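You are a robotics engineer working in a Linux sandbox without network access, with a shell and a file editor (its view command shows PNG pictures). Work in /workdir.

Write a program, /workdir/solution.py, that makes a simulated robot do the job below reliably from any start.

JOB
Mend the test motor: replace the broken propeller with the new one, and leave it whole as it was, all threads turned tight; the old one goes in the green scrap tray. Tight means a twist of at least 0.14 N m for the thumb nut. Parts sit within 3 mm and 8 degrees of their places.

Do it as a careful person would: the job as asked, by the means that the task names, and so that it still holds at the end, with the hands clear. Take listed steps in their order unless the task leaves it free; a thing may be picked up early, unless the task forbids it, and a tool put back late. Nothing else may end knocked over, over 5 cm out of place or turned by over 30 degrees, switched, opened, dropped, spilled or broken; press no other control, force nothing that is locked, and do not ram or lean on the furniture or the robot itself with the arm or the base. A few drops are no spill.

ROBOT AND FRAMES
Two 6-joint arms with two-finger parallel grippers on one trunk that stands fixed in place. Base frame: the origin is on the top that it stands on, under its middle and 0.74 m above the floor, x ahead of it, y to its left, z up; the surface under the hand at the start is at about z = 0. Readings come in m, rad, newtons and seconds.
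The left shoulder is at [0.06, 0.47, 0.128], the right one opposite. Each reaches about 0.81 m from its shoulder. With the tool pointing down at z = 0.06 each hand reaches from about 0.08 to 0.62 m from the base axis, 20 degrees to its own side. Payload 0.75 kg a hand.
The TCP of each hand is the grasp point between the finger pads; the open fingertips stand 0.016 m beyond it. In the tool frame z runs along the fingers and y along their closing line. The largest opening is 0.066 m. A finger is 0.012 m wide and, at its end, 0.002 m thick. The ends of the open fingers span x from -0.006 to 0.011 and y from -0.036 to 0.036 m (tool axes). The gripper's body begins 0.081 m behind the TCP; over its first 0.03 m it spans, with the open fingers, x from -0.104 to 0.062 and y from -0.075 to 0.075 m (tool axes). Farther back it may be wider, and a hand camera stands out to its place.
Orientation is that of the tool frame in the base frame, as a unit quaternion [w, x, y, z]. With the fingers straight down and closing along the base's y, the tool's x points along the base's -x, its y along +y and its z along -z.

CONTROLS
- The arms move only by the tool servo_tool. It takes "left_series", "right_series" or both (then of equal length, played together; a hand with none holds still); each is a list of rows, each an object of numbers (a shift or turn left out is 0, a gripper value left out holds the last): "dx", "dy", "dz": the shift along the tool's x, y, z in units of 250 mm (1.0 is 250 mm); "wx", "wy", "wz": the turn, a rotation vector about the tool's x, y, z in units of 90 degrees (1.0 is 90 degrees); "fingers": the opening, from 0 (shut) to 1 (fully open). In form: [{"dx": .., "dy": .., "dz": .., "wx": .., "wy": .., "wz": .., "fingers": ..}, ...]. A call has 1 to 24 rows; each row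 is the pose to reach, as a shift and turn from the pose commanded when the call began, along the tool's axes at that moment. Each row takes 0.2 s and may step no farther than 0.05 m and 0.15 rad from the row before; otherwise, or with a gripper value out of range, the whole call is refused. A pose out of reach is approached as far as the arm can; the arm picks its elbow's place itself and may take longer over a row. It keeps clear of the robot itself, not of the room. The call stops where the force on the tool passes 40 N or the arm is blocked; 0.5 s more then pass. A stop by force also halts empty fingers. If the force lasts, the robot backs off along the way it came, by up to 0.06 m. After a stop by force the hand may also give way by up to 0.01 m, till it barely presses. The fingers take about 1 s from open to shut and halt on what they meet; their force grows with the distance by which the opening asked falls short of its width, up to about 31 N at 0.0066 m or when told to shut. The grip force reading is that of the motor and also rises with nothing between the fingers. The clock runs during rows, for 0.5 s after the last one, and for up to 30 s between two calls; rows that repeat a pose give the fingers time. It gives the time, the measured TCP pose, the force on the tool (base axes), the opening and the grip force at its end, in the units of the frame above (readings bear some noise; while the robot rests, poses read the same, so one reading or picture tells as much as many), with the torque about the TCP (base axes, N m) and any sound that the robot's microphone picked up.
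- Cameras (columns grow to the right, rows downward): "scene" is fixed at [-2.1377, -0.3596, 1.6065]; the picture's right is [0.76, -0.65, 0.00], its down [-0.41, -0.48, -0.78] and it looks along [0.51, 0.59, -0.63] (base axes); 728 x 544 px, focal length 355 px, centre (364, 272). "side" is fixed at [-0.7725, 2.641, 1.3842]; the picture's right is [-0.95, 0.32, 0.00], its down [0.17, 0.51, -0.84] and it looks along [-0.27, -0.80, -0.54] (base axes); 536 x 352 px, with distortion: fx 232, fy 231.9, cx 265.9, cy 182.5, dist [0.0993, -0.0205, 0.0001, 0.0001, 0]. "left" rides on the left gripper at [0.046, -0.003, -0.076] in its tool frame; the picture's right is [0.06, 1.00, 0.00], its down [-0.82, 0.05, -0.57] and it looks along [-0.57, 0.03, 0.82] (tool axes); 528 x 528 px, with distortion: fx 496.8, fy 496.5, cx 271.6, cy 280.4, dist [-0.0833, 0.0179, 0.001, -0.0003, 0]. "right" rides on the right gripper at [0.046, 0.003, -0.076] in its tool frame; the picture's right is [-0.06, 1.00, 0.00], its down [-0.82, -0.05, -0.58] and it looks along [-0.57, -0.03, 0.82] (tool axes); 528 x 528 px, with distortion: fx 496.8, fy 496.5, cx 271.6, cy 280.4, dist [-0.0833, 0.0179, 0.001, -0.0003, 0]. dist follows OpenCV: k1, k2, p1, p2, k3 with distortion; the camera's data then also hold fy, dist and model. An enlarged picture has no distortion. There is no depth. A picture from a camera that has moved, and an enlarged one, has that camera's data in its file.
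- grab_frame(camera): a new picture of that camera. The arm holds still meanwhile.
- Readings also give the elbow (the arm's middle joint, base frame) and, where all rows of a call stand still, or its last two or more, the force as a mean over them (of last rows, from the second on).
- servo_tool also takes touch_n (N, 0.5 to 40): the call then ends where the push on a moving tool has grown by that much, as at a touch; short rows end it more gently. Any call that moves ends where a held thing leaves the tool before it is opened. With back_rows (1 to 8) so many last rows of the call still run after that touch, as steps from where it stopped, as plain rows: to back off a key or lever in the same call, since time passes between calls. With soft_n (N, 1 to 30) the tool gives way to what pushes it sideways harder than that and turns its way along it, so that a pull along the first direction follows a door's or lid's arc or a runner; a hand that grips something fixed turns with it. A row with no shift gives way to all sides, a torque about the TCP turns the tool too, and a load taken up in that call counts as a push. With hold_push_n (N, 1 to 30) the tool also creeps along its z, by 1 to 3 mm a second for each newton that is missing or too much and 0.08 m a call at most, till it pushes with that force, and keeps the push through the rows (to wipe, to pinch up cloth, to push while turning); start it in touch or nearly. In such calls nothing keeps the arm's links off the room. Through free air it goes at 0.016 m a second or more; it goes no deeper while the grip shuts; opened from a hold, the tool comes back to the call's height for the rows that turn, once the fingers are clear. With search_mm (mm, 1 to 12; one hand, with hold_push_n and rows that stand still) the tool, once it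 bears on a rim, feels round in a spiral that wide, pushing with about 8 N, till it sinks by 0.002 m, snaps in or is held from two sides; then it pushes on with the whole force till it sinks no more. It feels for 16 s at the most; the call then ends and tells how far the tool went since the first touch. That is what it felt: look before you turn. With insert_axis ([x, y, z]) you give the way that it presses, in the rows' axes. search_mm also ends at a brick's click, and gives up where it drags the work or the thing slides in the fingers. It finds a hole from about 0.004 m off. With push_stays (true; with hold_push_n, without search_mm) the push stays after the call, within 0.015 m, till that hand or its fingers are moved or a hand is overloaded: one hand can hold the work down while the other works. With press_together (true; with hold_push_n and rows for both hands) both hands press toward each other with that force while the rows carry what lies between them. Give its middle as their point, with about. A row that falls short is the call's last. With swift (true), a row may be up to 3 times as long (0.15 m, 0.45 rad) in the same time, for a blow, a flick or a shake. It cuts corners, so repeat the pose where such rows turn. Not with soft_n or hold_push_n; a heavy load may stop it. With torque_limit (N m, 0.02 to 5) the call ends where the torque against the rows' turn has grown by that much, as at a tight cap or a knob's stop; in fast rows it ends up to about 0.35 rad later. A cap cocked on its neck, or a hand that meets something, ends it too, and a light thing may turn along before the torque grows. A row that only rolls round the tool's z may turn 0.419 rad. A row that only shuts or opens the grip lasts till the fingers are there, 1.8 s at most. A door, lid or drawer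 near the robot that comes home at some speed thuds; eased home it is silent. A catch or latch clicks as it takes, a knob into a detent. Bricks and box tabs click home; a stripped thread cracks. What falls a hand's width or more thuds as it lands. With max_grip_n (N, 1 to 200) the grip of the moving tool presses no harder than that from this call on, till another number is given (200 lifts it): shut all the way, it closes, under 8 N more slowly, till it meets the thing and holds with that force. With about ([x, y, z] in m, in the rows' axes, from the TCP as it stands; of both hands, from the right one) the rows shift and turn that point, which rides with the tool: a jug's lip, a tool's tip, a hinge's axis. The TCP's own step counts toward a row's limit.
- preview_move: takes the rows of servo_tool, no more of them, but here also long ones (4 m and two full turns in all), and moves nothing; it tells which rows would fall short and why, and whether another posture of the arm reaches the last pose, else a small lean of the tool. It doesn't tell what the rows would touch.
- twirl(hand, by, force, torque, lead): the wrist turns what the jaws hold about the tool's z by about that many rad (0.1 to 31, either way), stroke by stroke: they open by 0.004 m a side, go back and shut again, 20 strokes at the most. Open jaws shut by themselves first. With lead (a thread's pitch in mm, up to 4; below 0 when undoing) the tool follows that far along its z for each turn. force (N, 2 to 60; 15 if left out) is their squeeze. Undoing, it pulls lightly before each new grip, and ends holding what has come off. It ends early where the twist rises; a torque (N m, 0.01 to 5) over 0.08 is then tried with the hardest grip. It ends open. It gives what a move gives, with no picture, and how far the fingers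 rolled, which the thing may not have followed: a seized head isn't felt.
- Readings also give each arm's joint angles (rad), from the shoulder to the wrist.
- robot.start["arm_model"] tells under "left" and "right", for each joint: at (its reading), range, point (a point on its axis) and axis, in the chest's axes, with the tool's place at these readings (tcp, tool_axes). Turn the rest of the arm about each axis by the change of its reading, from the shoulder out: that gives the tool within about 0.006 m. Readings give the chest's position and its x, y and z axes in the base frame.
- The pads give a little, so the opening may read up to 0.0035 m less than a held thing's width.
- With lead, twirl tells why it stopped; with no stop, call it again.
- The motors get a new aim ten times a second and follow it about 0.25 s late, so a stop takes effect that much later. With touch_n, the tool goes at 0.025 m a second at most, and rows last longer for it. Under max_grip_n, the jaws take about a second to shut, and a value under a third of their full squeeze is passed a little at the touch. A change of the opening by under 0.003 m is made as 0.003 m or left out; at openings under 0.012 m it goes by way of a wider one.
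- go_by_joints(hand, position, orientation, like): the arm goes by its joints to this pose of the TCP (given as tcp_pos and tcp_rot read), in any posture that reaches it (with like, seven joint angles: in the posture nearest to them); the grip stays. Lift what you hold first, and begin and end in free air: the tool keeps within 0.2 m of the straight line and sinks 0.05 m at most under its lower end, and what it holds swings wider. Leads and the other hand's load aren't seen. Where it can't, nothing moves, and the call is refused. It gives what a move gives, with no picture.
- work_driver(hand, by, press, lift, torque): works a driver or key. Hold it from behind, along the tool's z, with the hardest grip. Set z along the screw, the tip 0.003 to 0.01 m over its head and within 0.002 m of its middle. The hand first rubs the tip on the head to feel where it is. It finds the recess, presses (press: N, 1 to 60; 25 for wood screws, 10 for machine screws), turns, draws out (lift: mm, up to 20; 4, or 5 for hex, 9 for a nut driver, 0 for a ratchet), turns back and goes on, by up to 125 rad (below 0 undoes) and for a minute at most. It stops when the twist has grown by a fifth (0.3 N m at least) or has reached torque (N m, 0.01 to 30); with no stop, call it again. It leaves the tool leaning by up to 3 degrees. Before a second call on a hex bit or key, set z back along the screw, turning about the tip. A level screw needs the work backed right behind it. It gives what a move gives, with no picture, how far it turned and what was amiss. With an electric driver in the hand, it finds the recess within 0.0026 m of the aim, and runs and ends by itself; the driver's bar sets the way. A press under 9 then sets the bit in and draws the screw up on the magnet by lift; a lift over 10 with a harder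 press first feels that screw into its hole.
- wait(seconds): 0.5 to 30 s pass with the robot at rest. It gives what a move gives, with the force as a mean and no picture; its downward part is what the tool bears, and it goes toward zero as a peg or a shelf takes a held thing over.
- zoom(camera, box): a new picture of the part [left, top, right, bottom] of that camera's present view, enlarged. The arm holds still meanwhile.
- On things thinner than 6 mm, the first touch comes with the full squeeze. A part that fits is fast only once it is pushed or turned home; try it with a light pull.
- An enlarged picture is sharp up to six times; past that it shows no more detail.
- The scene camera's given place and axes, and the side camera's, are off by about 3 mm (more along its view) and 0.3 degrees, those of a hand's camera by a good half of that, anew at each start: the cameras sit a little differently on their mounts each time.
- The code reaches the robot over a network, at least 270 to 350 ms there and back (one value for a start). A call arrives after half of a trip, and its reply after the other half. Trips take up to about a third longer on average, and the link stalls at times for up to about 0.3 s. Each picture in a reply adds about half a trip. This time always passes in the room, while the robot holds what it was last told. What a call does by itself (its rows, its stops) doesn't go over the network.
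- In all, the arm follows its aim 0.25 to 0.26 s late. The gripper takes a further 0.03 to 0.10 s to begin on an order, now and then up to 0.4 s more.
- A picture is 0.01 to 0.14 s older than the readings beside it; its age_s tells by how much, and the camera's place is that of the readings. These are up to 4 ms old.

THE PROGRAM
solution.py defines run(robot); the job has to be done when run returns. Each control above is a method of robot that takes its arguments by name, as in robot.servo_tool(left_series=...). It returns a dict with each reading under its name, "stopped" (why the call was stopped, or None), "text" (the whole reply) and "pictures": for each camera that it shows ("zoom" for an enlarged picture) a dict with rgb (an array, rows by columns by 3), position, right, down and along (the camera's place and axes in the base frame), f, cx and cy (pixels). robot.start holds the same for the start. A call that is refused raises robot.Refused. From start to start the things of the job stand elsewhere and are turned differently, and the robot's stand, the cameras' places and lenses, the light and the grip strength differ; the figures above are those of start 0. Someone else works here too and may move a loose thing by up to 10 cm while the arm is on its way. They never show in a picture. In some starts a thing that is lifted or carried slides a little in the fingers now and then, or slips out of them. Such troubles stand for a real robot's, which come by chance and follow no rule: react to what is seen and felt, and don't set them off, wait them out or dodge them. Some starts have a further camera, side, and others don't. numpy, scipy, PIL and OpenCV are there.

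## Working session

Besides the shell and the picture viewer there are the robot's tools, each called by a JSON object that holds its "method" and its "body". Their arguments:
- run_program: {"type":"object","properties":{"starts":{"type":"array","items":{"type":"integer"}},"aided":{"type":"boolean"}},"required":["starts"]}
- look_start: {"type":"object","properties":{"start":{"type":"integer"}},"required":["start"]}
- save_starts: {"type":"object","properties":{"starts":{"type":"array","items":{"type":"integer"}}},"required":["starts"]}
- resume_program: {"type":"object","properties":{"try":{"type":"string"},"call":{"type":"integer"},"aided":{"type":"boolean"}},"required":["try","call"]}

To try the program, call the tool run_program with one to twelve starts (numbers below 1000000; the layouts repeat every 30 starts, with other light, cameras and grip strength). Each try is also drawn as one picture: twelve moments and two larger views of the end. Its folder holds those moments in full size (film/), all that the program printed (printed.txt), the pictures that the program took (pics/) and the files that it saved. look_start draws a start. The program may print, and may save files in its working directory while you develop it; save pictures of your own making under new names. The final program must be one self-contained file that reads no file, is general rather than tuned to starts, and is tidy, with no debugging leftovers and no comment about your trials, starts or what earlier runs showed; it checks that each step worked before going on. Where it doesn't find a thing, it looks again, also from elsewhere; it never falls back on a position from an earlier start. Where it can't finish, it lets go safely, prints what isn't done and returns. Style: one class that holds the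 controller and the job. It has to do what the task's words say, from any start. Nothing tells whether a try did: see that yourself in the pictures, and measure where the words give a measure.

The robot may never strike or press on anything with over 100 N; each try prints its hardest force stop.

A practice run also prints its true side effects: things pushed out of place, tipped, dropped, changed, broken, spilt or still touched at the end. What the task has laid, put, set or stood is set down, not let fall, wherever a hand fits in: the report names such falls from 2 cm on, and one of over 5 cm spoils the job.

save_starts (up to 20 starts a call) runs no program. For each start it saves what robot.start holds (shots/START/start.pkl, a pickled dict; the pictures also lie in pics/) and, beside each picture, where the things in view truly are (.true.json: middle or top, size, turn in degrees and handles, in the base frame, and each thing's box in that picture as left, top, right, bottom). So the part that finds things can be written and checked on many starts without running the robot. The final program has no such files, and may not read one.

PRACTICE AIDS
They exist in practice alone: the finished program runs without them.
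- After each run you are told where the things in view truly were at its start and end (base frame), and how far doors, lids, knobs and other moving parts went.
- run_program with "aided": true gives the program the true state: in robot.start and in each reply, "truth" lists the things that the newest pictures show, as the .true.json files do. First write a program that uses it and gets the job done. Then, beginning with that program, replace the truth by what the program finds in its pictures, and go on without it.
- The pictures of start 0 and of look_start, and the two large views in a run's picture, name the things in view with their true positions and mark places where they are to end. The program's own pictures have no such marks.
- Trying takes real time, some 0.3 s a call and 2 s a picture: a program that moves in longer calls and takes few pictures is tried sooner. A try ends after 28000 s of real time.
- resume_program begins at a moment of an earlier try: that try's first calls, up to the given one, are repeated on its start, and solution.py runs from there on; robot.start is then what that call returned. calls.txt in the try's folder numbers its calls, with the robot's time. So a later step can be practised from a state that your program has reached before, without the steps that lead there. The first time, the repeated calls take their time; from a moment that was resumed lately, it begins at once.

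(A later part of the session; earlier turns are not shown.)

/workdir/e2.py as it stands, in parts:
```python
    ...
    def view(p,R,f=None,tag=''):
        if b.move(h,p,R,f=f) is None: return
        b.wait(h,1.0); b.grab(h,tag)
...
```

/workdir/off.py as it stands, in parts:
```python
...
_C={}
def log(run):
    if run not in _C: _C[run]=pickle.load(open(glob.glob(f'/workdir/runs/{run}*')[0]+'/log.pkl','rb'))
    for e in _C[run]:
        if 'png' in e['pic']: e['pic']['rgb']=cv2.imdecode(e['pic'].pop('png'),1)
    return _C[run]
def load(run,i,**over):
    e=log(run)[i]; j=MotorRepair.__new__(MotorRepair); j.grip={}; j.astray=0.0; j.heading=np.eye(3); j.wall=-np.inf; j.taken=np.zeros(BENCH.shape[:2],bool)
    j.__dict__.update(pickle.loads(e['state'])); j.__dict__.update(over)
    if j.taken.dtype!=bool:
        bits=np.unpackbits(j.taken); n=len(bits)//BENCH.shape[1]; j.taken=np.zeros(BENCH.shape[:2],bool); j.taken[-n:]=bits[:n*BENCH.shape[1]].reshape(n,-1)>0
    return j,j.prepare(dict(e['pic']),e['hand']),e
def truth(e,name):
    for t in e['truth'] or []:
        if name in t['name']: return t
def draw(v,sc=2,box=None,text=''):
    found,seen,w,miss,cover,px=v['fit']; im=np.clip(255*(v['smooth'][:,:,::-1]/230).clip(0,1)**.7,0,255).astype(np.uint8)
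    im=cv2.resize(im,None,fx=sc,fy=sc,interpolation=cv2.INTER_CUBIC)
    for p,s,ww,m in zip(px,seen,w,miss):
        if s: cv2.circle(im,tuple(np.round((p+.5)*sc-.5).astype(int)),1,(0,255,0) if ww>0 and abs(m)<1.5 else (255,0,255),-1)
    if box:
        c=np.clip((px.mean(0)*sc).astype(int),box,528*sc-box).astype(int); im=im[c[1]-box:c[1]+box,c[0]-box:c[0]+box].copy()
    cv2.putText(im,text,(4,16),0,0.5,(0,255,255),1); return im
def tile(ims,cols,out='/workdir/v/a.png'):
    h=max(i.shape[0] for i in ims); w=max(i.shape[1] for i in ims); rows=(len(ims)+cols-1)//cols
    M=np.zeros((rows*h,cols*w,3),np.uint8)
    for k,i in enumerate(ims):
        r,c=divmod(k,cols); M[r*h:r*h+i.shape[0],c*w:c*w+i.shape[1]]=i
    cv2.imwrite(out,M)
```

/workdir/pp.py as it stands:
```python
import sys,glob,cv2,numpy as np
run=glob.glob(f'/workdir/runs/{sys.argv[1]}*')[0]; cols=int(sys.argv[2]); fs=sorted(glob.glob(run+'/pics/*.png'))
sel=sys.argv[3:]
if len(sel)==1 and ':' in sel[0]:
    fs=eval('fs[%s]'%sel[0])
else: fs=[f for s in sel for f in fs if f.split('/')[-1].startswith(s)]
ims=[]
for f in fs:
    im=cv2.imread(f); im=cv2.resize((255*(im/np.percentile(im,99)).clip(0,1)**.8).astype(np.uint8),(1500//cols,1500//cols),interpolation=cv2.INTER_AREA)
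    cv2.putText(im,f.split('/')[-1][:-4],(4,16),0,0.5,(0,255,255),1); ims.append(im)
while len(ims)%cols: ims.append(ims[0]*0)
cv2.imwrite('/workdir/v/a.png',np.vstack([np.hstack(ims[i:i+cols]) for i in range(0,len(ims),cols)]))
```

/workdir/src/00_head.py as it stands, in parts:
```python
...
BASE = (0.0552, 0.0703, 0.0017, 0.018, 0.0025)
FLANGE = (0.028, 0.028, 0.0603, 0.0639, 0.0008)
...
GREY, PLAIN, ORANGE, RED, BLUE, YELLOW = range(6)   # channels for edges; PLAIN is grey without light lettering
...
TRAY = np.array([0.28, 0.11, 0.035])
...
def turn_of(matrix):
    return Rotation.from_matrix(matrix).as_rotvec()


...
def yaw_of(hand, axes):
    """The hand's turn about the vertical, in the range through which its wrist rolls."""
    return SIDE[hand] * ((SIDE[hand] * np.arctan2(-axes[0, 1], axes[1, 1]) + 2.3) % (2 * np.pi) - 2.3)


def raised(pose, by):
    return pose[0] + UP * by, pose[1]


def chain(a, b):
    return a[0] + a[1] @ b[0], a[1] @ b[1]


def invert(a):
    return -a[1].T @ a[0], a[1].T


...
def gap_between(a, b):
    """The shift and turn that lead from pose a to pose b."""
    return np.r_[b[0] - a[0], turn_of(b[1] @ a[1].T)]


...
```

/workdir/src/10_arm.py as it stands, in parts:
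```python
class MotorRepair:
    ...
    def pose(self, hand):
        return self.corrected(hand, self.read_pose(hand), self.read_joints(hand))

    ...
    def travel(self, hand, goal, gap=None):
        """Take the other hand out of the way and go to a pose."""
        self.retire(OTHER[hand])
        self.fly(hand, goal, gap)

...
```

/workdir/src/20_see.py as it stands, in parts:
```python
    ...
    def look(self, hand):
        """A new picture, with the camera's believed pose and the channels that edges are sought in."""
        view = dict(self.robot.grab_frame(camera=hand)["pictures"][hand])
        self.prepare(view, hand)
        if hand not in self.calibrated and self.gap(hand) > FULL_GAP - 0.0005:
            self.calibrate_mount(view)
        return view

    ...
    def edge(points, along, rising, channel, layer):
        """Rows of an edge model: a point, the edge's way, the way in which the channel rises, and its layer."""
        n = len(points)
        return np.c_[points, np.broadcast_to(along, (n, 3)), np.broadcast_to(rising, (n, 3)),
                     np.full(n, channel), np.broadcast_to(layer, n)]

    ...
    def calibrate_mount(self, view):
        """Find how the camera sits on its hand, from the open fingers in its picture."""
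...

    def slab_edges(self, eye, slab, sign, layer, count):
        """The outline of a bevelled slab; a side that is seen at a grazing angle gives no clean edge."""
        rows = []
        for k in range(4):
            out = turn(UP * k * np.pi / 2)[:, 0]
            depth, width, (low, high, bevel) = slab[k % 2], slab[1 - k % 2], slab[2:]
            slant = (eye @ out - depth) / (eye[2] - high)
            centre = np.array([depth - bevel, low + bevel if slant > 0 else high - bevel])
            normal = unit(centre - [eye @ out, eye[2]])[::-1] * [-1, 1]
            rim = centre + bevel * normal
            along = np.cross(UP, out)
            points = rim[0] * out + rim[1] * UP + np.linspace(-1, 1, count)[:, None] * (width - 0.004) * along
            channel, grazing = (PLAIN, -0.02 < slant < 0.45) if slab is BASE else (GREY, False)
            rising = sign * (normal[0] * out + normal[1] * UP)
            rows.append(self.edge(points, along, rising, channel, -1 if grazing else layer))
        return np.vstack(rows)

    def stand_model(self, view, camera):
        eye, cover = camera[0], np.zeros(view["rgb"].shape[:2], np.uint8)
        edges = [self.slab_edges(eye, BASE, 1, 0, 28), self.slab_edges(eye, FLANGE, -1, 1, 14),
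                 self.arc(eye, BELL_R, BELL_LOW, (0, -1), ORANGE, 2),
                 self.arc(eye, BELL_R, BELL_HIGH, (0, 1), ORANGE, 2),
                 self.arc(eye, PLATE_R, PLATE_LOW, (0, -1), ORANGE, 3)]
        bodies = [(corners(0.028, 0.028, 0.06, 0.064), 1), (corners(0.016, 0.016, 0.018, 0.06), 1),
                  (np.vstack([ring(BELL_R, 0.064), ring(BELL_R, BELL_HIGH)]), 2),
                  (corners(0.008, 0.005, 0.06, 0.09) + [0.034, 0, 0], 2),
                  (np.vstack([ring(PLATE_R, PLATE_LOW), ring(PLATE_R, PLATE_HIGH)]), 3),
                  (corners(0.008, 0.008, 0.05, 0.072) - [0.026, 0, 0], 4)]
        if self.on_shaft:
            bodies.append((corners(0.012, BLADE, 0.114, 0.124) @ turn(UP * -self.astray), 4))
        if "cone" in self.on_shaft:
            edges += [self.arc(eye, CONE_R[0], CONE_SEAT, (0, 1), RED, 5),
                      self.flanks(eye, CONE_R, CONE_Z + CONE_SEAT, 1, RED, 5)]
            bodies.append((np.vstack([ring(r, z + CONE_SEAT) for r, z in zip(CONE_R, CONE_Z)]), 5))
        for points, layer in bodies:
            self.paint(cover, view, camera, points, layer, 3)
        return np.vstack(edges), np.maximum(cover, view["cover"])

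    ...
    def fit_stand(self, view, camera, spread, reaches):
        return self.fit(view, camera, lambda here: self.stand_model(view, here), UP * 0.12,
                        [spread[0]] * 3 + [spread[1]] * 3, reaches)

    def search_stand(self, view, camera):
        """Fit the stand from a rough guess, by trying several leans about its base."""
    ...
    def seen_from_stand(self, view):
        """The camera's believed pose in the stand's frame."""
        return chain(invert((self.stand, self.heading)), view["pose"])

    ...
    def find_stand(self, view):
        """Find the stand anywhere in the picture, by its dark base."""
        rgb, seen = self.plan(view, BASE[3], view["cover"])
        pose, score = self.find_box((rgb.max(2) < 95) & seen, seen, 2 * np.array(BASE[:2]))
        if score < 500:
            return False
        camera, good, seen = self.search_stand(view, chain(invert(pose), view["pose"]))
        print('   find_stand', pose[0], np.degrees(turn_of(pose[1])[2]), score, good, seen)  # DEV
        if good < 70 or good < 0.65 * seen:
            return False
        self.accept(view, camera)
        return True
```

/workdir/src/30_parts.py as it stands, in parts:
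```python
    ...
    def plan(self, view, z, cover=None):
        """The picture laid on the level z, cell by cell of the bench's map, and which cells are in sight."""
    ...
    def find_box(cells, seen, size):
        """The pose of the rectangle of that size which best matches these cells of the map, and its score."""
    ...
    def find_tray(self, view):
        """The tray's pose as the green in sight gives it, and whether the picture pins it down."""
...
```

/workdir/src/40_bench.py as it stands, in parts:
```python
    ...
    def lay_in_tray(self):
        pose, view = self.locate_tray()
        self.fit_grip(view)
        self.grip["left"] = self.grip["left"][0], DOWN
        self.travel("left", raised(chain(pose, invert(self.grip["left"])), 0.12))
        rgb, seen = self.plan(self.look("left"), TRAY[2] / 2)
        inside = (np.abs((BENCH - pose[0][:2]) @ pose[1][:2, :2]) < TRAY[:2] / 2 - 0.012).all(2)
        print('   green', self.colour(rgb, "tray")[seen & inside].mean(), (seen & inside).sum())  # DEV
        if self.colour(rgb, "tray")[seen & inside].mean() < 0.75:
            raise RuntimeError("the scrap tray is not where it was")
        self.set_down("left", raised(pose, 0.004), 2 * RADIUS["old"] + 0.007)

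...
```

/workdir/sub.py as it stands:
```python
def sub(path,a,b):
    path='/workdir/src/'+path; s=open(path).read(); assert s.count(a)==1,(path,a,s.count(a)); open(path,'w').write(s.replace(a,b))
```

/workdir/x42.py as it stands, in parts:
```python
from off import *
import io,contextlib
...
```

View /workdir/v/b.png

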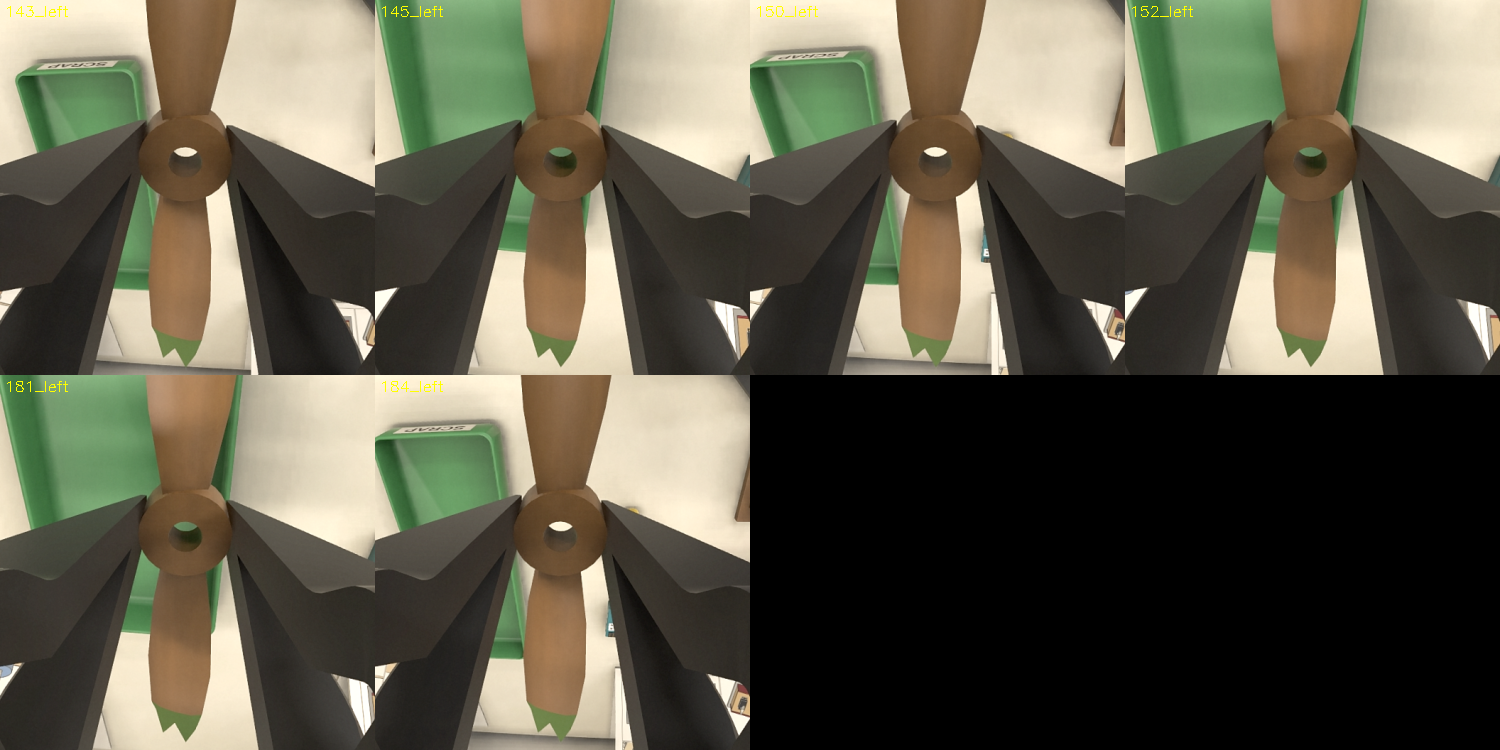

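View /workdir/v/a.png

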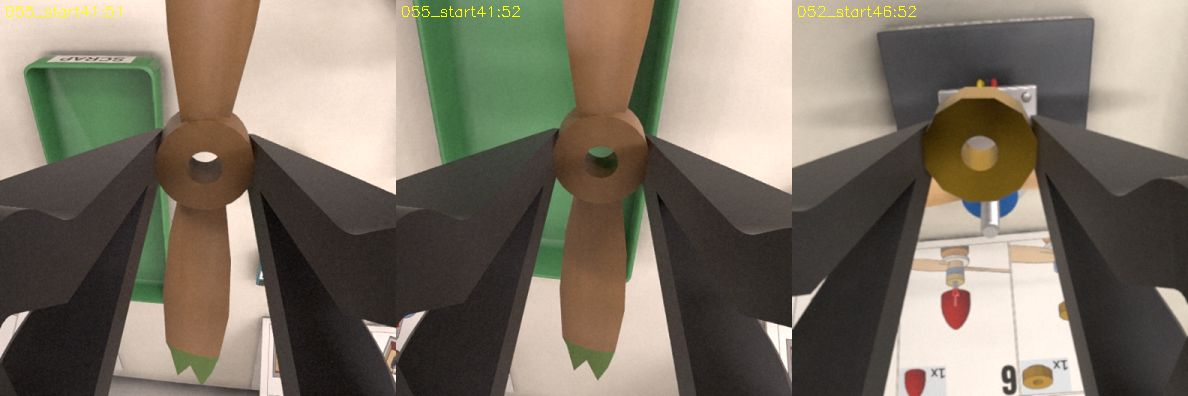

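```bash
cd /workdir; cat > x44.py <<'E'
from off import *
import io,contextlib,glob,re,sys
ims=[]
for d in sorted(glob.glob('runs/05[0-5]*'))+sorted(glob.glob('runs/04[5-9]*')):
    run=d[5:]
    try: L=log(run)
    except: continue
    idx=[i for i,e in enumerate(L) if e['hand']=='left']
    if len(idx)<2: continue
    i=idx[0]; j,v,e=load(run,i)
    if j.left_anchored: continue
    with contextlib.redirect_stdout(io.StringIO()) as f:
        j.calibrate_mount(v); b=chain(v['pose'],invert(j.mount['left'])); ok=j.find_stand(v); a=chain(v['pose'],invert(j.mount['left']))
    g=gap_between(b,a)
    print(run,i,ok,re.findall(r'\d+ \d+\n',f.getvalue())[-1:],'STAND' in f.getvalue(),((b[0]-j.stand)*1000).round(),(g[:3]*1000).round(),np.degrees(g[3:]).round(1),(j.error['left']*1000).round(),j.stand.round(3)*1000)
    if 'start41' in run or len(ims)<1: ims.append(draw(v,1,text=run))
    _C.clear()
tile(ims,3)
E
sed -i 's/^from off import \*/from off import *\nfrom off import _C/' x44.py; python3 x44.py
```

```text
051_start25 33 True ['102 125\n'] False [-147.  119.  198.] [-3.  7.  2.] [-1.3  2.7  0.5] [-11.  -7.   1.  50.   7.  -3.   2.   6.  -0.] [390. -35.  -0.]
051_start26 29 True ['109 128\n'] False [-146.  117.  201.] [-0.  3.  5.] [-0.2  0.8  2.3] [-6. -5. -3. 14. 11. 34.  1.  1.  1.] [392. -39.  -0.]
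052_start27 32 True ['107 125\n'] False [-147.  121.  203.] [ 5.  4. -1.] [ 3.3  0.  -0. ] [ -3.   6.  -1. -16.  46.  -4.   3.  -5.   2.] [339. -95.  -0.]
052_start28 28 True ['109 124\n'] False [-147.  118.  201.] [5. 3. 0.] [ 1.6 -0.9 -2.4] [ -0.   2.  -1. -27.  16. -41.   2.  -2.   1.] [396. -38.  -0.]
052_start29 12 True ['102 117\n'] False [-147.  117.  199.] [ 6. 11.  4.] [1.5 1.3 1. ] [-13.  -3.  -2.   8.  38.   4.   4.   2.   2.] [392. -36.  -0.]
052_start30 29 True ['105 124\n'] False [-148.  118.  201.] [ 7.  8. -0.] [ 2.9  1.2 -3.1] [ -9.   5.  -1.  -5.  48. -63.   6.  -2.   1.] [392. -41.  -0.]
052_start31 30 True ['108 123\n'] False [-147.  120.  197.] [3. 6. 3.] [2.3 1.4 0.5] [-8.  0. -1. 11. 44.  4.  3. -2.  2.] [ 339. -143.   -0.]
052_start33 28 True ['108 125\n'] False [-148.  121.  201.] [-1. -5. -0.] [ 0.2 -0.7  2.2] [  5.   3.  -2. -11.  -3.  42.  -1.  -4.   1.] [340. -93.  -0.]
052_start38 31 True ['115 134\n'] False [-147.  117.  202.] [  4. -10.   1.] [0.1 0.  3.2] [-1.  6. -4. -0. -3. 54.  3. -7.  2.] [ 396. -101.   -0.]
052_start46 29 True ['110 129\n'] False [-147.  118.  190.] [  4. -11.  -3.] [ 0.7 -3.9 -1.4] [ 15.   6.   1. -69. -22. -28.  -2.  -7.   1.] [ 395. -145.   -0.]
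053_start28 35 True ['108 125\n'] False [-148.  119.  200.] [5. 2. 0.] [ 1.7 -0.9 -2.4] [  0.   3.  -1. -27.  17. -40.   1.  -2.   1.] [396. -38.  -0.]
055_start22 28 True ['108 125\n'] False [-147.  116.  204.] [5. 2. 3.] [-0.1  0.4  4.5] [-9. -2. -3.  6.  7. 68.  2. -0.  1.] [395. -41.  -0.]
055_start34 24 True ['109 126\n'] False [-149.  118.  199.] [2. 2. 2.] [ 0.7 -1.4  1. ] [  3.  -2.  -1. -25.   4.  19.  -1.   0.   0.] [392. -39.  -0.]
055_start41 47 True ['90 134\n'] False [-149.  117.  202.] [-12. -14.   8.] [3.6 4.5 3.2] [  3.  12. -14.  59.  75.  61.   3. -19.   8.] [339. -94.  -0.]
055_start44 30 True ['105 124\n'] False [-148.  117.  198.] [ 4.  9. -0.] [ 1.1 -0.6 -2. ] [ -4.  -3.   3. -19.  14. -38.   0.   4.  -1.] [392. -33.  -0.]
048_start23 30 True ['106 124\n'] False [-148.  117.  199.] [1. 5. 4.] [-1.7  1.5  2.6] [-13.  -8.  -1.  34.  -4.  32.   2.   5.   0.] [395. -34.  -0.]
048_start24 28 True ['107 126\n'] False [-147.  118.  200.] [-9. -8. -0.] [-1.   0.3 -2.5] [ 12.   1.  -1.  13. -14. -32.  -3.  -2.  -0.] [388. -44.  -0.]
049_start18 32 True ['105 125\n'] False [-148.  117.  199.] [ 2. 11.  1.] [2.5 1.9 0.8] [-10.   1.  -0.  10.  51.   3.   4.   0.   1.] [389. -38.  -0.]
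049_start19 49 True ['123 137\n'] False [-148.  116.  202.] [-13.  -6.  -1.] [-1.9  0.9  3.4] [  8.  -2.   3.  30. -22.  67.  -5.   1.  -1.] [389. -44.  -0.]
049_start20 23 True ['108 121\n'] False [-147.  116.  196.] [-5. -0.  2.] [-1.1 -1.6  5.9] [  7.  -7.   1. -15. -20. 110.  -6.   2.  -1.] [388. -35.  -0.]
049_start21 32 True ['102 126\n'] False [-148.  116.  197.] [-0.  9.  1.] [ 1.7 -0.5 -2.9] [  2.  -3.   2. -20.  25. -48.  -1.   2.   0.] [387. -35.  -0.]
```

View /workdir/v/a.png

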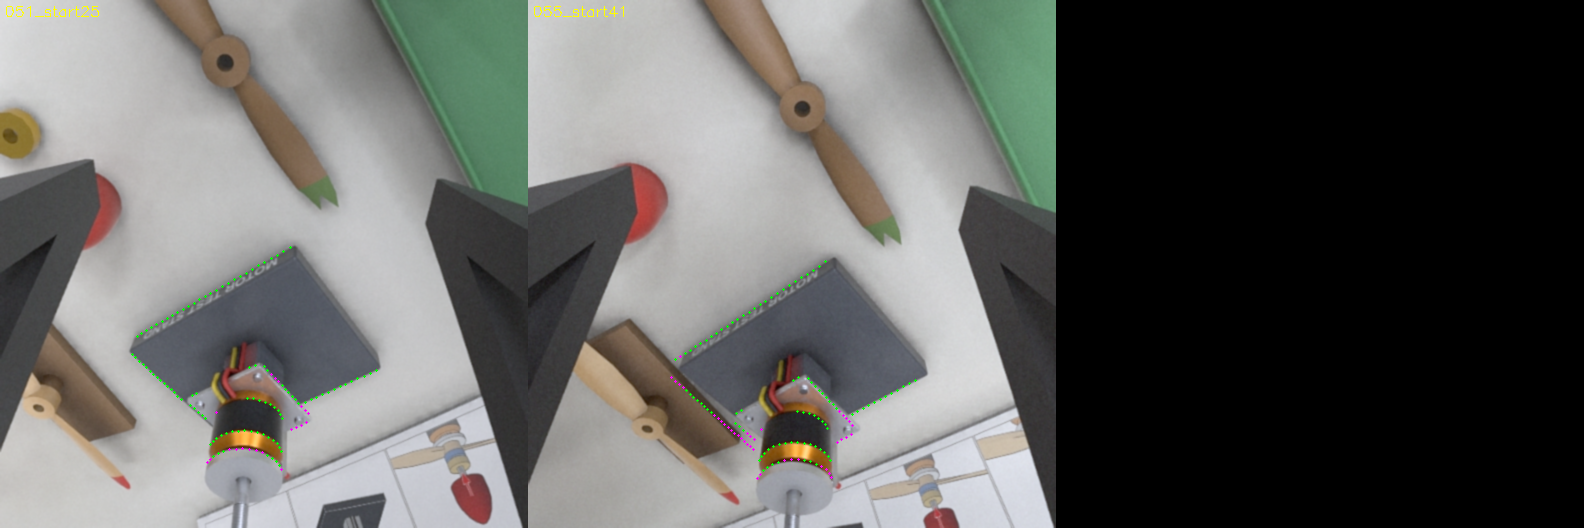

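```bash
cd /workdir; cat > x45.py <<'E'
from off import *
import off,io,contextlib,re
for run,i in (('055_start41',47),('052_start46',29),('052_start29',12),('049_start19',49)):
  for graz in (0,1):
    j,v,e=load(run,i)
    with contextlib.redirect_stdout(io.StringIO()): j.calibrate_mount(v)
    if graz:
        old=j.slab_edges
        def se(eye,slab,sign,layer,count):
            r=old(eye,slab,sign,layer,count); r[:,10]=layer; return r
        j.slab_edges=se
    b=chain(v['pose'],invert(j.mount['left']))
    rgb, seen = j.plan(v, BASE[3], v["cover"]); pose, score = j.find_box((rgb.max(2) < 95) & seen, seen, 2 * np.array(BASE[:2]))
    for nm,cam in (('blob',chain(invert(pose),v['pose'])),('belief',j.seen_from_stand(v))):
        c,g,s=j.search_stand(v,cam); a=chain(chain((j.stand,j.heading),c),invert(j.mount['left'])); d=gap_between(b,a)
        print(run,graz,nm,g,s,(d[:3]*1000).round(),np.degrees(d[3:]).round(1))
E
python3 x45.py; cat runs/062_start104/printed.txt; awk '{print $1,$2,$4}' runs/062_start104/calls.txt | grep grab | tr '\n' ';' | cut -c1-300;  python3 pp.py 062_start104 5 3:13
```

```text
055_start41 0 blob 90 134 [-12. -14.   8.] [3.6 4.5 3.2]
055_start41 0 belief 88 134 [-12. -14.   8.] [3.5 4.5 3.2]
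055_start41 1 blob 93 150 [-2. -5. -1.] [1.2 4.9 0.3]
055_start41 1 belief 92 150 [-3. -4. -1.] [0.9 4.7 0.3]
052_start46 0 blob 110 129 [  4. -11.  -3.] [ 0.7 -3.9 -1.4]
052_start46 0 belief 110 129 [  4. -11.  -3.] [ 0.7 -3.9 -1.4]
052_start46 1 blob 136 158 [  4. -11.  -3.] [ 0.7 -3.9 -1.4]
052_start46 1 belief 136 158 [  4. -11.  -3.] [ 0.7 -3.9 -1.4]
052_start29 0 blob 102 117 [ 6. 11.  4.] [1.5 1.3 1. ]
052_start29 0 belief 103 116 [ 6. 11.  4.] [1.5 1.3 1. ]
052_start29 1 blob 130 144 [ 6. 11.  3.] [1.4 1.3 0.9]
052_start29 1 belief 130 144 [ 6. 11.  3.] [1.4 1.3 0.9]
049_start19 0 blob 123 137 [-13.  -6.  -1.] [-1.9  0.9  3.4]
049_start19 0 belief 122 137 [-13.  -6.  -1.] [-1.9  0.9  3.4]
049_start19 1 blob 152 168 [-12.  -6.  -2.] [-1.9  0.9  3.4]
049_start19 1 belief 152 168 [-12.  -6.  -2.] [-1.9  0.9  3.4]
Trouble: the test stand is nowhere to be seen.
The motor is mended.
3 5.8 grab_frame;5 10.1 grab_frame;7 14.3 grab_frame;9 17.5 grab_frame;11 21.9 grab_frame;13 24.5 grab_frame;15 26.4 grab_frame;19 33.9 grab_frame;26 47.0 grab_frame;28 50.1 grab_frame;30 51.8 grab_frame;36 59.4 grab_frame;39 68.1 grab_frame;42 76.8 grab_frame;46 86.6 grab_frame;51 97.7 grab_frame;5
```

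View /workdir/v/a.png

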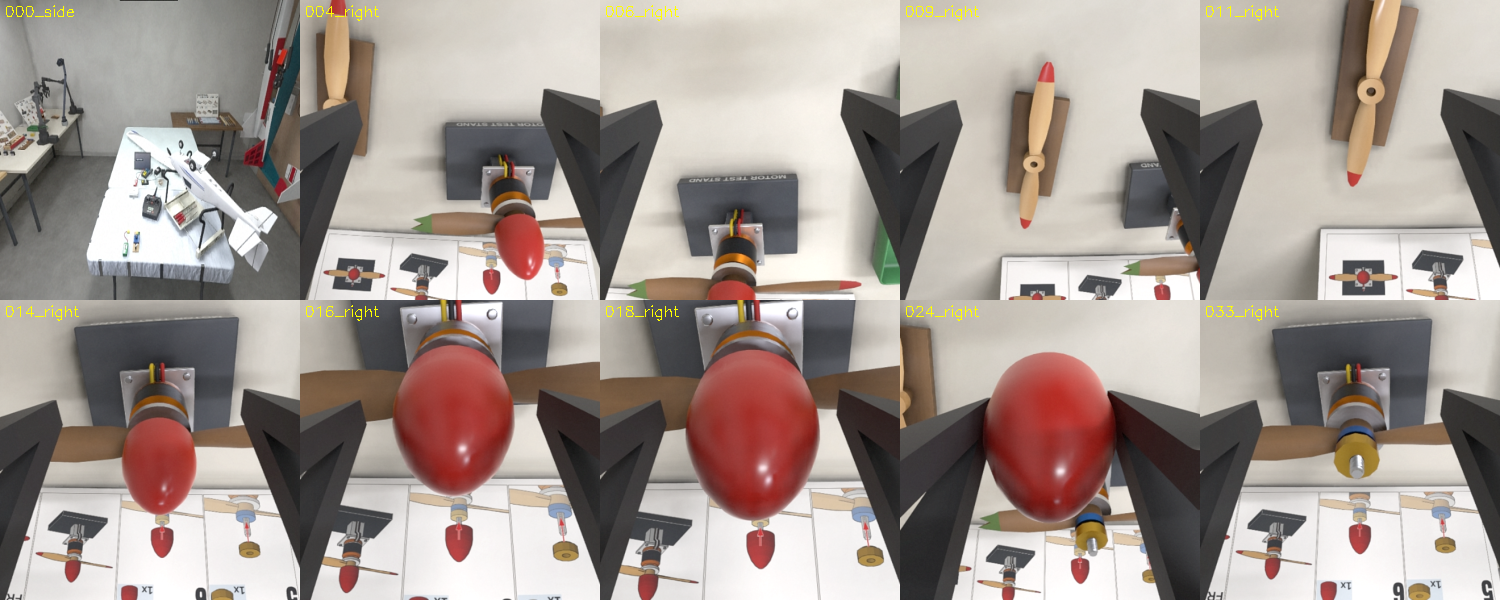

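```bash
cd /workdir; python3 pp.py 062_start104 6 -24:
```

```text
(no output)
```

View /workdir/v/a.png

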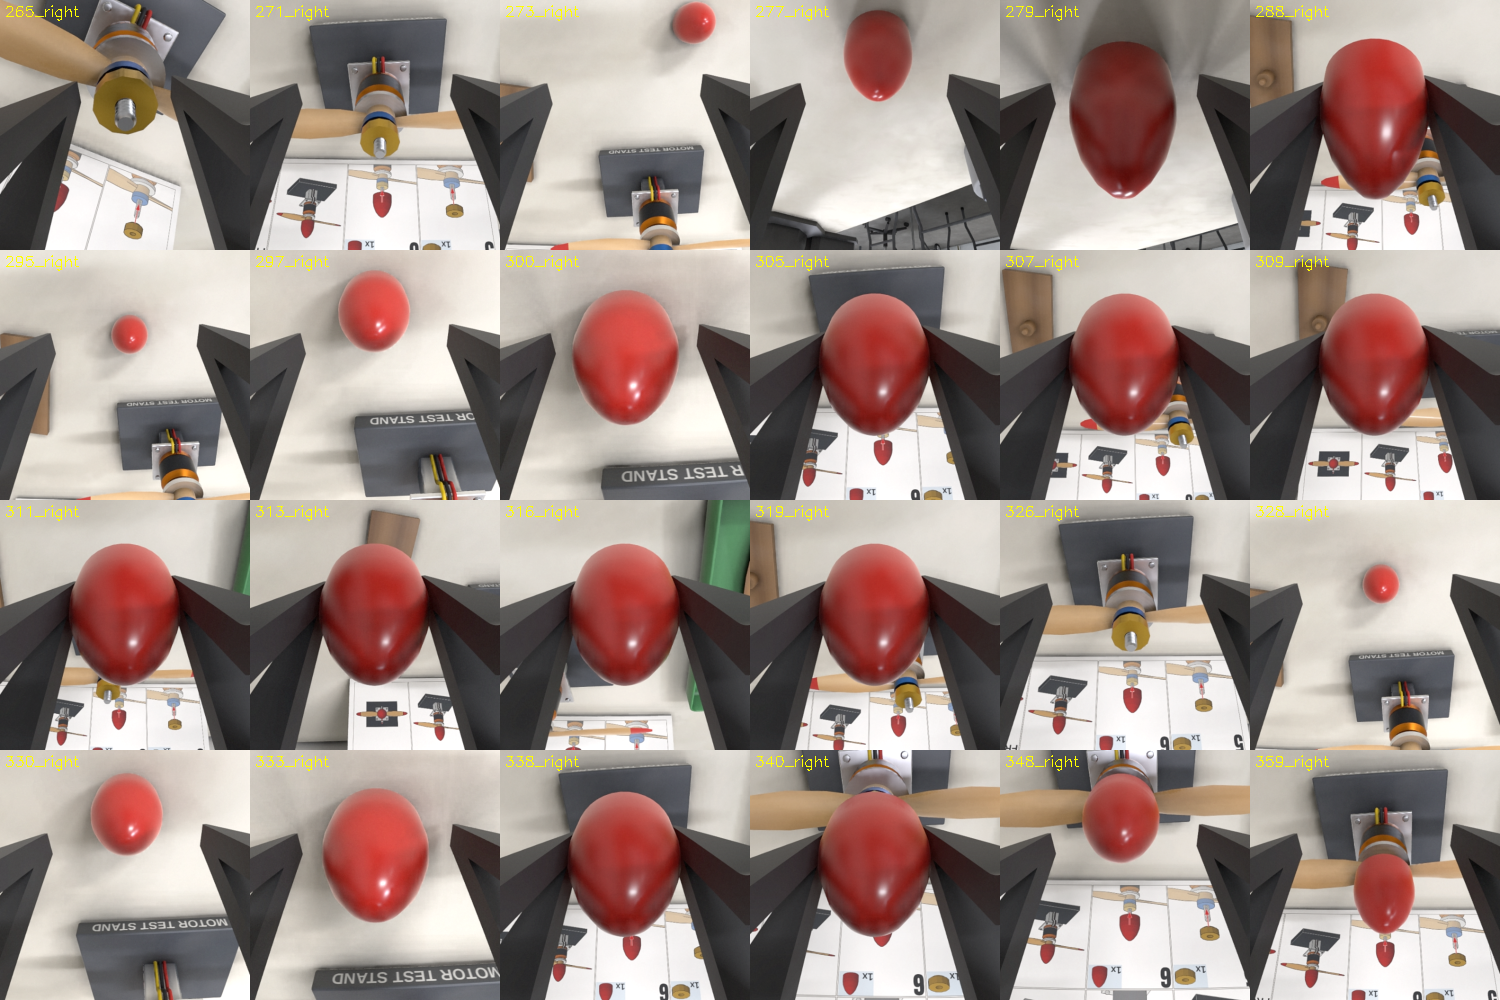

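```bash
cd /workdir; cat > x45.py <<'E'
from off import *
import off,io,contextlib,re
ims=[]
for run,i in (('055_start41',47),):
  for graz,cut in ((1,0),(1,1),(0,1)):
    j,v,e=load(run,i)
    with contextlib.redirect_stdout(io.StringIO()): j.calibrate_mount(v)
    old=j.slab_edges
    def se(eye,slab,sign,layer,count):
        r=old(eye,slab,sign,layer,count)
        if graz: r[:,10]=layer
        if cut and slab is BASE: r[3*count:,10]=-1
        return r
    j.slab_edges=se
    b=chain(v['pose'],invert(j.mount['left']))
    c,g,s=j.search_stand(v,j.seen_from_stand(v)); a=chain(chain((j.stand,j.heading),c),invert(j.mount['left'])); d=gap_between(b,a)
    print(run,graz,cut,g,s,(d[:3]*1000).round(),np.degrees(d[3:]).round(1))
    j.fit_stand(v,c,(0.003,0.01),(2.5,)); ims.append(draw(v,2,box=260))
tile(ims,3)
E
python3 x45.py; grep -h "find_stand" runs/05*/trace.txt runs/04[5-9]*/trace.txt | awk '{printf "%s/%s=%.2f ", $(NF-1),$NF,$(NF-1)/$NF}'
```

```text
055_start41 1 0 92 150 [-3. -4. -1.] [0.9 4.7 0.3]
055_start41 1 1 117 137 [-11.   2.  -1.] [-1.   3.7  0.8]
055_start41 0 1 89 108 [-12.  -4.   3.] [0.9 4.  1.8]
190/201=0.95 102/125=0.82 189/197=0.96 109/128=0.85 175/181=0.97 107/125=0.86 185/200=0.93 109/124=0.88 192/198=0.97 102/117=0.87 186/204=0.91 105/124=0.85 151/157=0.96 108/123=0.88 179/185=0.97 108/125=0.86 217/226=0.96 115/134=0.86 204/217=0.94 110/129=0.85 186/199=0.93 108/125=0.86 186/201=0.93 108/125=0.86 181/207=0.87 109/126=0.87 171/180=0.95 90/134=0.67 186/207=0.90 105/124=0.85 111/124=0.90 175/194=0.90 106/124=0.85 190/203=0.94 107/126=0.85 189/196=0.96 105/125=0.84 189/200=0.94 123/137=0.90 178/190=0.94 108/121=0.89 165/189=0.87 102/126=0.81 
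```

View /workdir/v/a.png

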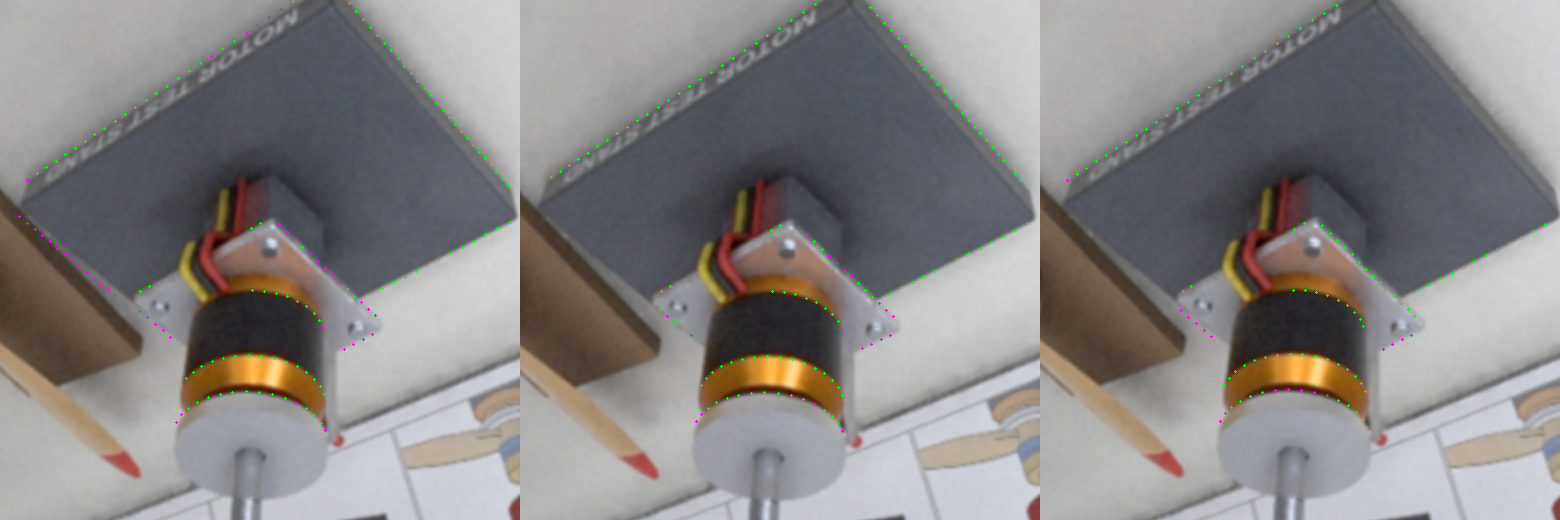

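```bash
cd /workdir; cat > /tmp/ed.py <<'E'
import sys; sys.path.insert(0,'/workdir')
from sub import sub
sub('20_see.py','''    def slab_edges(self, eye, slab, sign, layer, count):
        """The outline of a bevelled slab; a side that is seen at a grazing angle gives no clean edge."""
''','''    def slab_edges(self, hand, eye, slab, sign, layer, count):
        """The outline of a bevelled slab.

        A side of the base gives no clean edge where the right hand sees it at a grazing angle, or the left hand
        against the peg block.
        """
''')
sub('20_see.py','''            channel, grazing = (PLAIN, -0.02 < slant < 0.45) if slab is BASE else (GREY, False)
''','''            unclear = slab is BASE and (k == 3 if hand == "left" else -0.02 < slant < 0.45)
''')
sub('20_see.py','''rising, channel, -1 if grazing else layer))''','''rising, PLAIN if slab is BASE else GREY, -1 if unclear else layer))''')
sub('20_see.py','''        eye, cover = camera[0], np.zeros(view["rgb"].shape[:2], np.uint8)
        edges = [self.slab_edges(eye, BASE, 1, 0, 28), self.slab_edges(eye, FLANGE, -1, 1, 14),''','''        hand, eye, cover = view["hand"], camera[0], np.zeros(view["rgb"].shape[:2], np.uint8)
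        edges = [self.slab_edges(hand, eye, BASE, 1, 0, 28), self.slab_edges(hand, eye, FLANGE, -1, 1, 14),''')
E
python3 /tmp/ed.py; python3 x44.py | cut -c1-130
cat > x46.py <<'E'
from off import *
from off import _C
import io,contextlib,glob,re,sys
for d in sorted(glob.glob('runs/05[0-5]*'))+sorted(glob.glob('runs/04[5-9]*')):
    run=d[5:]
    try: T=open(d+'/trace.txt').read()
    except: continue
    for m in re.finditer(r'look (\d+)\n   green',T):
        j,v,e=load(run,int(m[1]))
        with contextlib.redirect_stdout(io.StringIO()) as f: p,s=j.find_tray(v)
        t=truth(e,'green'); o=truth(e,'broken')
        hub=chain(j.pose('left'),j.grip['left'])[0]
        print(run,p and ((p[0]-hub)[:2]*1000).round(),p and np.degrees(turn_of(p[1])[2]).round(),f.getvalue().split()[-3:],'true',t and o and ((np.array(t['centre'])-o['centre'])[:2]*1000).round(), o and o['yaw'],np.degrees(yaw_of('left',j.pose('left')[1])).round())
    _C.clear()
E
python3 x46.py
```

```text
051_start25 33 True ['115 138\n'] False [-147.  119.  198.] [-3.  7.  2.] [-1.4  2.7  0.5] [-12.  -7.   2.  50.   6.  -4.   2.   6
051_start26 29 True ['120 138\n'] False [-146.  117.  201.] [1. 2. 4.] [-0.1  0.9  2.2] [-6. -3. -3. 14. 12. 32.  2.  1.  2.] [392
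052_start27 32 True ['110 137\n'] False [-147.  121.  203.] [ 5.  3. -1.] [ 3.3  0.  -0.1] [ -3.   7.  -1. -16.  46.  -6.   3.  -5
052_start28 28 True ['119 137\n'] False [-147.  118.  201.] [ 6.  2. -0.] [ 1.6 -0.9 -2.5] [ -0.   3.  -1. -27.  15. -43.   2.  -2
052_start29 12 True ['115 129\n'] False [-147.  117.  199.] [ 6. 11.  3.] [1.5 1.3 0.9] [-14.  -2.  -2.   7.  38.   2.   5.   2.  
052_start30 29 True ['118 137\n'] False [-148.  118.  201.] [ 8.  8. -0.] [ 3.   1.2 -3.1] [ -9.   6.  -1.  -5.  49. -63.   6.  -2
052_start31 30 True ['123 137\n'] False [-147.  120.  197.] [3. 6. 3.] [2.4 1.4 0.5] [-8.  1. -1. 11. 45.  4.  3. -3.  2.] [ 339. 
052_start33 28 True ['120 138\n'] False [-148.  121.  201.] [-1. -5. -0.] [ 0.2 -0.7  2.2] [  4.   3.  -2. -11.  -3.  41.  -1.  -4
052_start38 31 True ['118 138\n'] False [-147.  117.  202.] [  4. -10.   1.] [0.2 0.  3.2] [-1.  7. -4. -1. -2. 54.  3. -8.  3.] [
052_start46 29 True ['116 137\n'] False [-147.  118.  190.] [  5. -11.  -3.] [ 0.8 -3.9 -1.4] [ 15.   7.   1. -69. -22. -28.  -2. 
053_start28 35 True ['115 137\n'] False [-148.  119.  200.] [ 6.  2. -0.] [ 1.8 -0.9 -2.5] [  0.   4.  -1. -27.  17. -42.   2.  -3
055_start22 28 True ['111 130\n'] False [-147.  116.  204.] [5. 1. 3.] [-0.1  0.4  4.5] [-9. -1. -3.  6.  6. 68.  3. -0.  1.] [395
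055_start34 24 True ['109 130\n'] False [-149.  118.  199.] [2. 2. 1.] [ 0.8 -1.4  1. ] [  3.  -1.  -1. -26.   4.  20.  -1.  -1.  
055_start41 47 True ['117 137\n'] False [-149.  117.  202.] [-11.   2.  -1.] [-1.   3.7  0.8] [-4. -2.  3. 66.  2. 14.  0.  4. -1.
055_start44 30 True ['118 138\n'] False [-148.  117.  198.] [ 4. 10. -1.] [ 1.1 -0.6 -2. ] [ -4.  -3.   3. -19.  13. -38.   0.   4
048_start23 30 True ['116 137\n'] False [-148.  117.  199.] [2. 5. 4.] [-1.6  1.5  2.5] [-13.  -7.  -1.  34.  -4.  30.   2.   5.  
048_start24 28 True ['115 137\n'] False [-147.  118.  200.] [-9. -9. -0.] [-1.   0.3 -2.5] [ 11.   1.  -1.  13. -14. -33.  -3.  -2
049_start18 32 True ['113 136\n'] False [-148.  117.  199.] [ 3. 10.  1.] [2.6 1.9 0.6] [-11.   2.  -1.  10.  52.   0.   4.  -0.  
049_start19 49 True ['111 139\n'] False [-148.  116.  202.] [-14. -12.   1.] [-0.4  0.9  4.4] [14.  3. -3. 20. -0. 89. -4. -6.  1.
049_start20 23 True ['114 132\n'] False [-147.  116.  196.] [-5. -1.  2.] [-1.1 -1.6  5.9] [  7.  -6.   1. -15. -20. 109.  -5.   2
049_start21 32 True ['115 139\n'] False [-148.  116.  197.] [-0.  9.  1.] [ 1.7 -0.5 -3. ] [  2.  -2.   1. -20.  26. -49.  -1.   2
051_start25 [ 0. -5.] 0.0 ['1542.0', '1542', '100'] true [ 6. -5.] 0.0 0.0
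051_start26 [1. 1.] -3.0 ['1560.0977', '1598', '95'] true [-9.  2.] 177.0 -3.0
052_start27 [-0.  2.] 0.0 ['1459.0', '1459', '96'] true [6. 1.] 0.0 -0.0
052_start28 [-1. -1.] 0.0 ['1587.0', '1587', '89'] true [5. 0.] 0.0 -0.0
052_start29 [0. 1.] 0.0 ['1759.0', '1804', '94'] true [6. 1.] 0.0 0.0
052_start30 [1. 2.] 0.0 ['1564.0', '1589', '86'] true [7. 1.] 1.0 0.0
052_start31 [3. 1.] 0.0 ['1534.0', '1534', '96'] true [8. 1.] 0.0 -0.0
052_start33 [-1. -0.] 0.0 ['1473.0', '1516', '80'] true [4. 0.] 0.0 0.0
052_start38 [-2.  1.] 0.0 ['1582.0', '1583', '79'] true [4. 2.] 0.0 0.0
052_start46 [1. 2.] 0.0 ['1479.0', '1493', '95'] true [8. 2.] -1.0 -1.0
053_start28 [-1.  0.] 0.0 ['1542.0', '1545', '92'] true [6. 0.] -1.0 -0.0
055_start22 [-0.  2.] 0.0 ['1552.0', '1553', '82'] true [4. 2.] 0.0 0.0
055_start41 [-45. -29.] 3.0 ['1601.2158', '1627', '0'] true [  2. -32.] 1.0 3.0
055_start44 [-1.  1.] 0.0 ['1672.0', '1677', '87'] true [8. 0.] 0.0 -0.0
048_start23 [2. 1.] 0.0 ['1668.0', '1668', '89'] true [7. 1.] 0.0 0.0
048_start24 [-4. -1.] 0.0 ['1466.0', '1484', '92'] true [ 3. -1.] -1.0 -0.0
049_start18 [-1. -3.] 0.0 ['1526.0', '1527', '97'] true [ 6. -3.] 0.0 0.0
049_start19 [-5. -6.] 0.0 ['1587.0', '1635', '66'] true [ 3. -7.] 0.0 -0.0
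049_start20 [ 1. -1.] 0.0 ['1433.0', '1456', '97'] true [ 7. -1.] 0.0 0.0
049_start21 [0. 1.] 0.0 ['1533.0', '1560', '86'] true [6. 0.] 0.0 -0.0
```

```bash
cd /workdir; cat > /tmp/ed.py <<'E'
import sys; sys.path.insert(0,'/workdir')
from sub import sub
sub('20_see.py','good < 70 or good < 0.65 * seen','good < 70 or good < 0.72 * seen')
sub('40_bench.py','''        self.travel("left", raised(chain(pose, invert(self.grip["left"])), 0.12))
        rgb, seen = self.plan(self.look("left"), TRAY[2] / 2)
''','''        for _ in range(3):                      # from close above, the tray's long sides show where its middle is
            self.travel("left", raised(chain(pose, invert(self.grip["left"])), 0.12))
            view = self.look("left")
            aside = ((self.find_tray(view)[0] or pose)[0] - pose[0]) @ pose[1][:, 1]
            pose = pose[0] + aside * pose[1][:, 1], pose[1]
            if abs(aside) < 0.01:
                break
        rgb, seen = self.plan(view, TRAY[2] / 2)
''')
E
python3 /tmp/ed.py; for r in 103 109; do ls runs/062_start$r/pics/*.png | wc -l; done; grep -n "" runs/062_start103/calls.txt | sed -n 100,104p;  python3 pp.py 062_start103 6 30:48
```

```text
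84
86
100:100 200.6 s servo_tool
101:101 200.9 s grab_frame
102:102 202.3 s servo_tool
103:103 203.9 s servo_tool
104:104 206.7 s servo_tool
```

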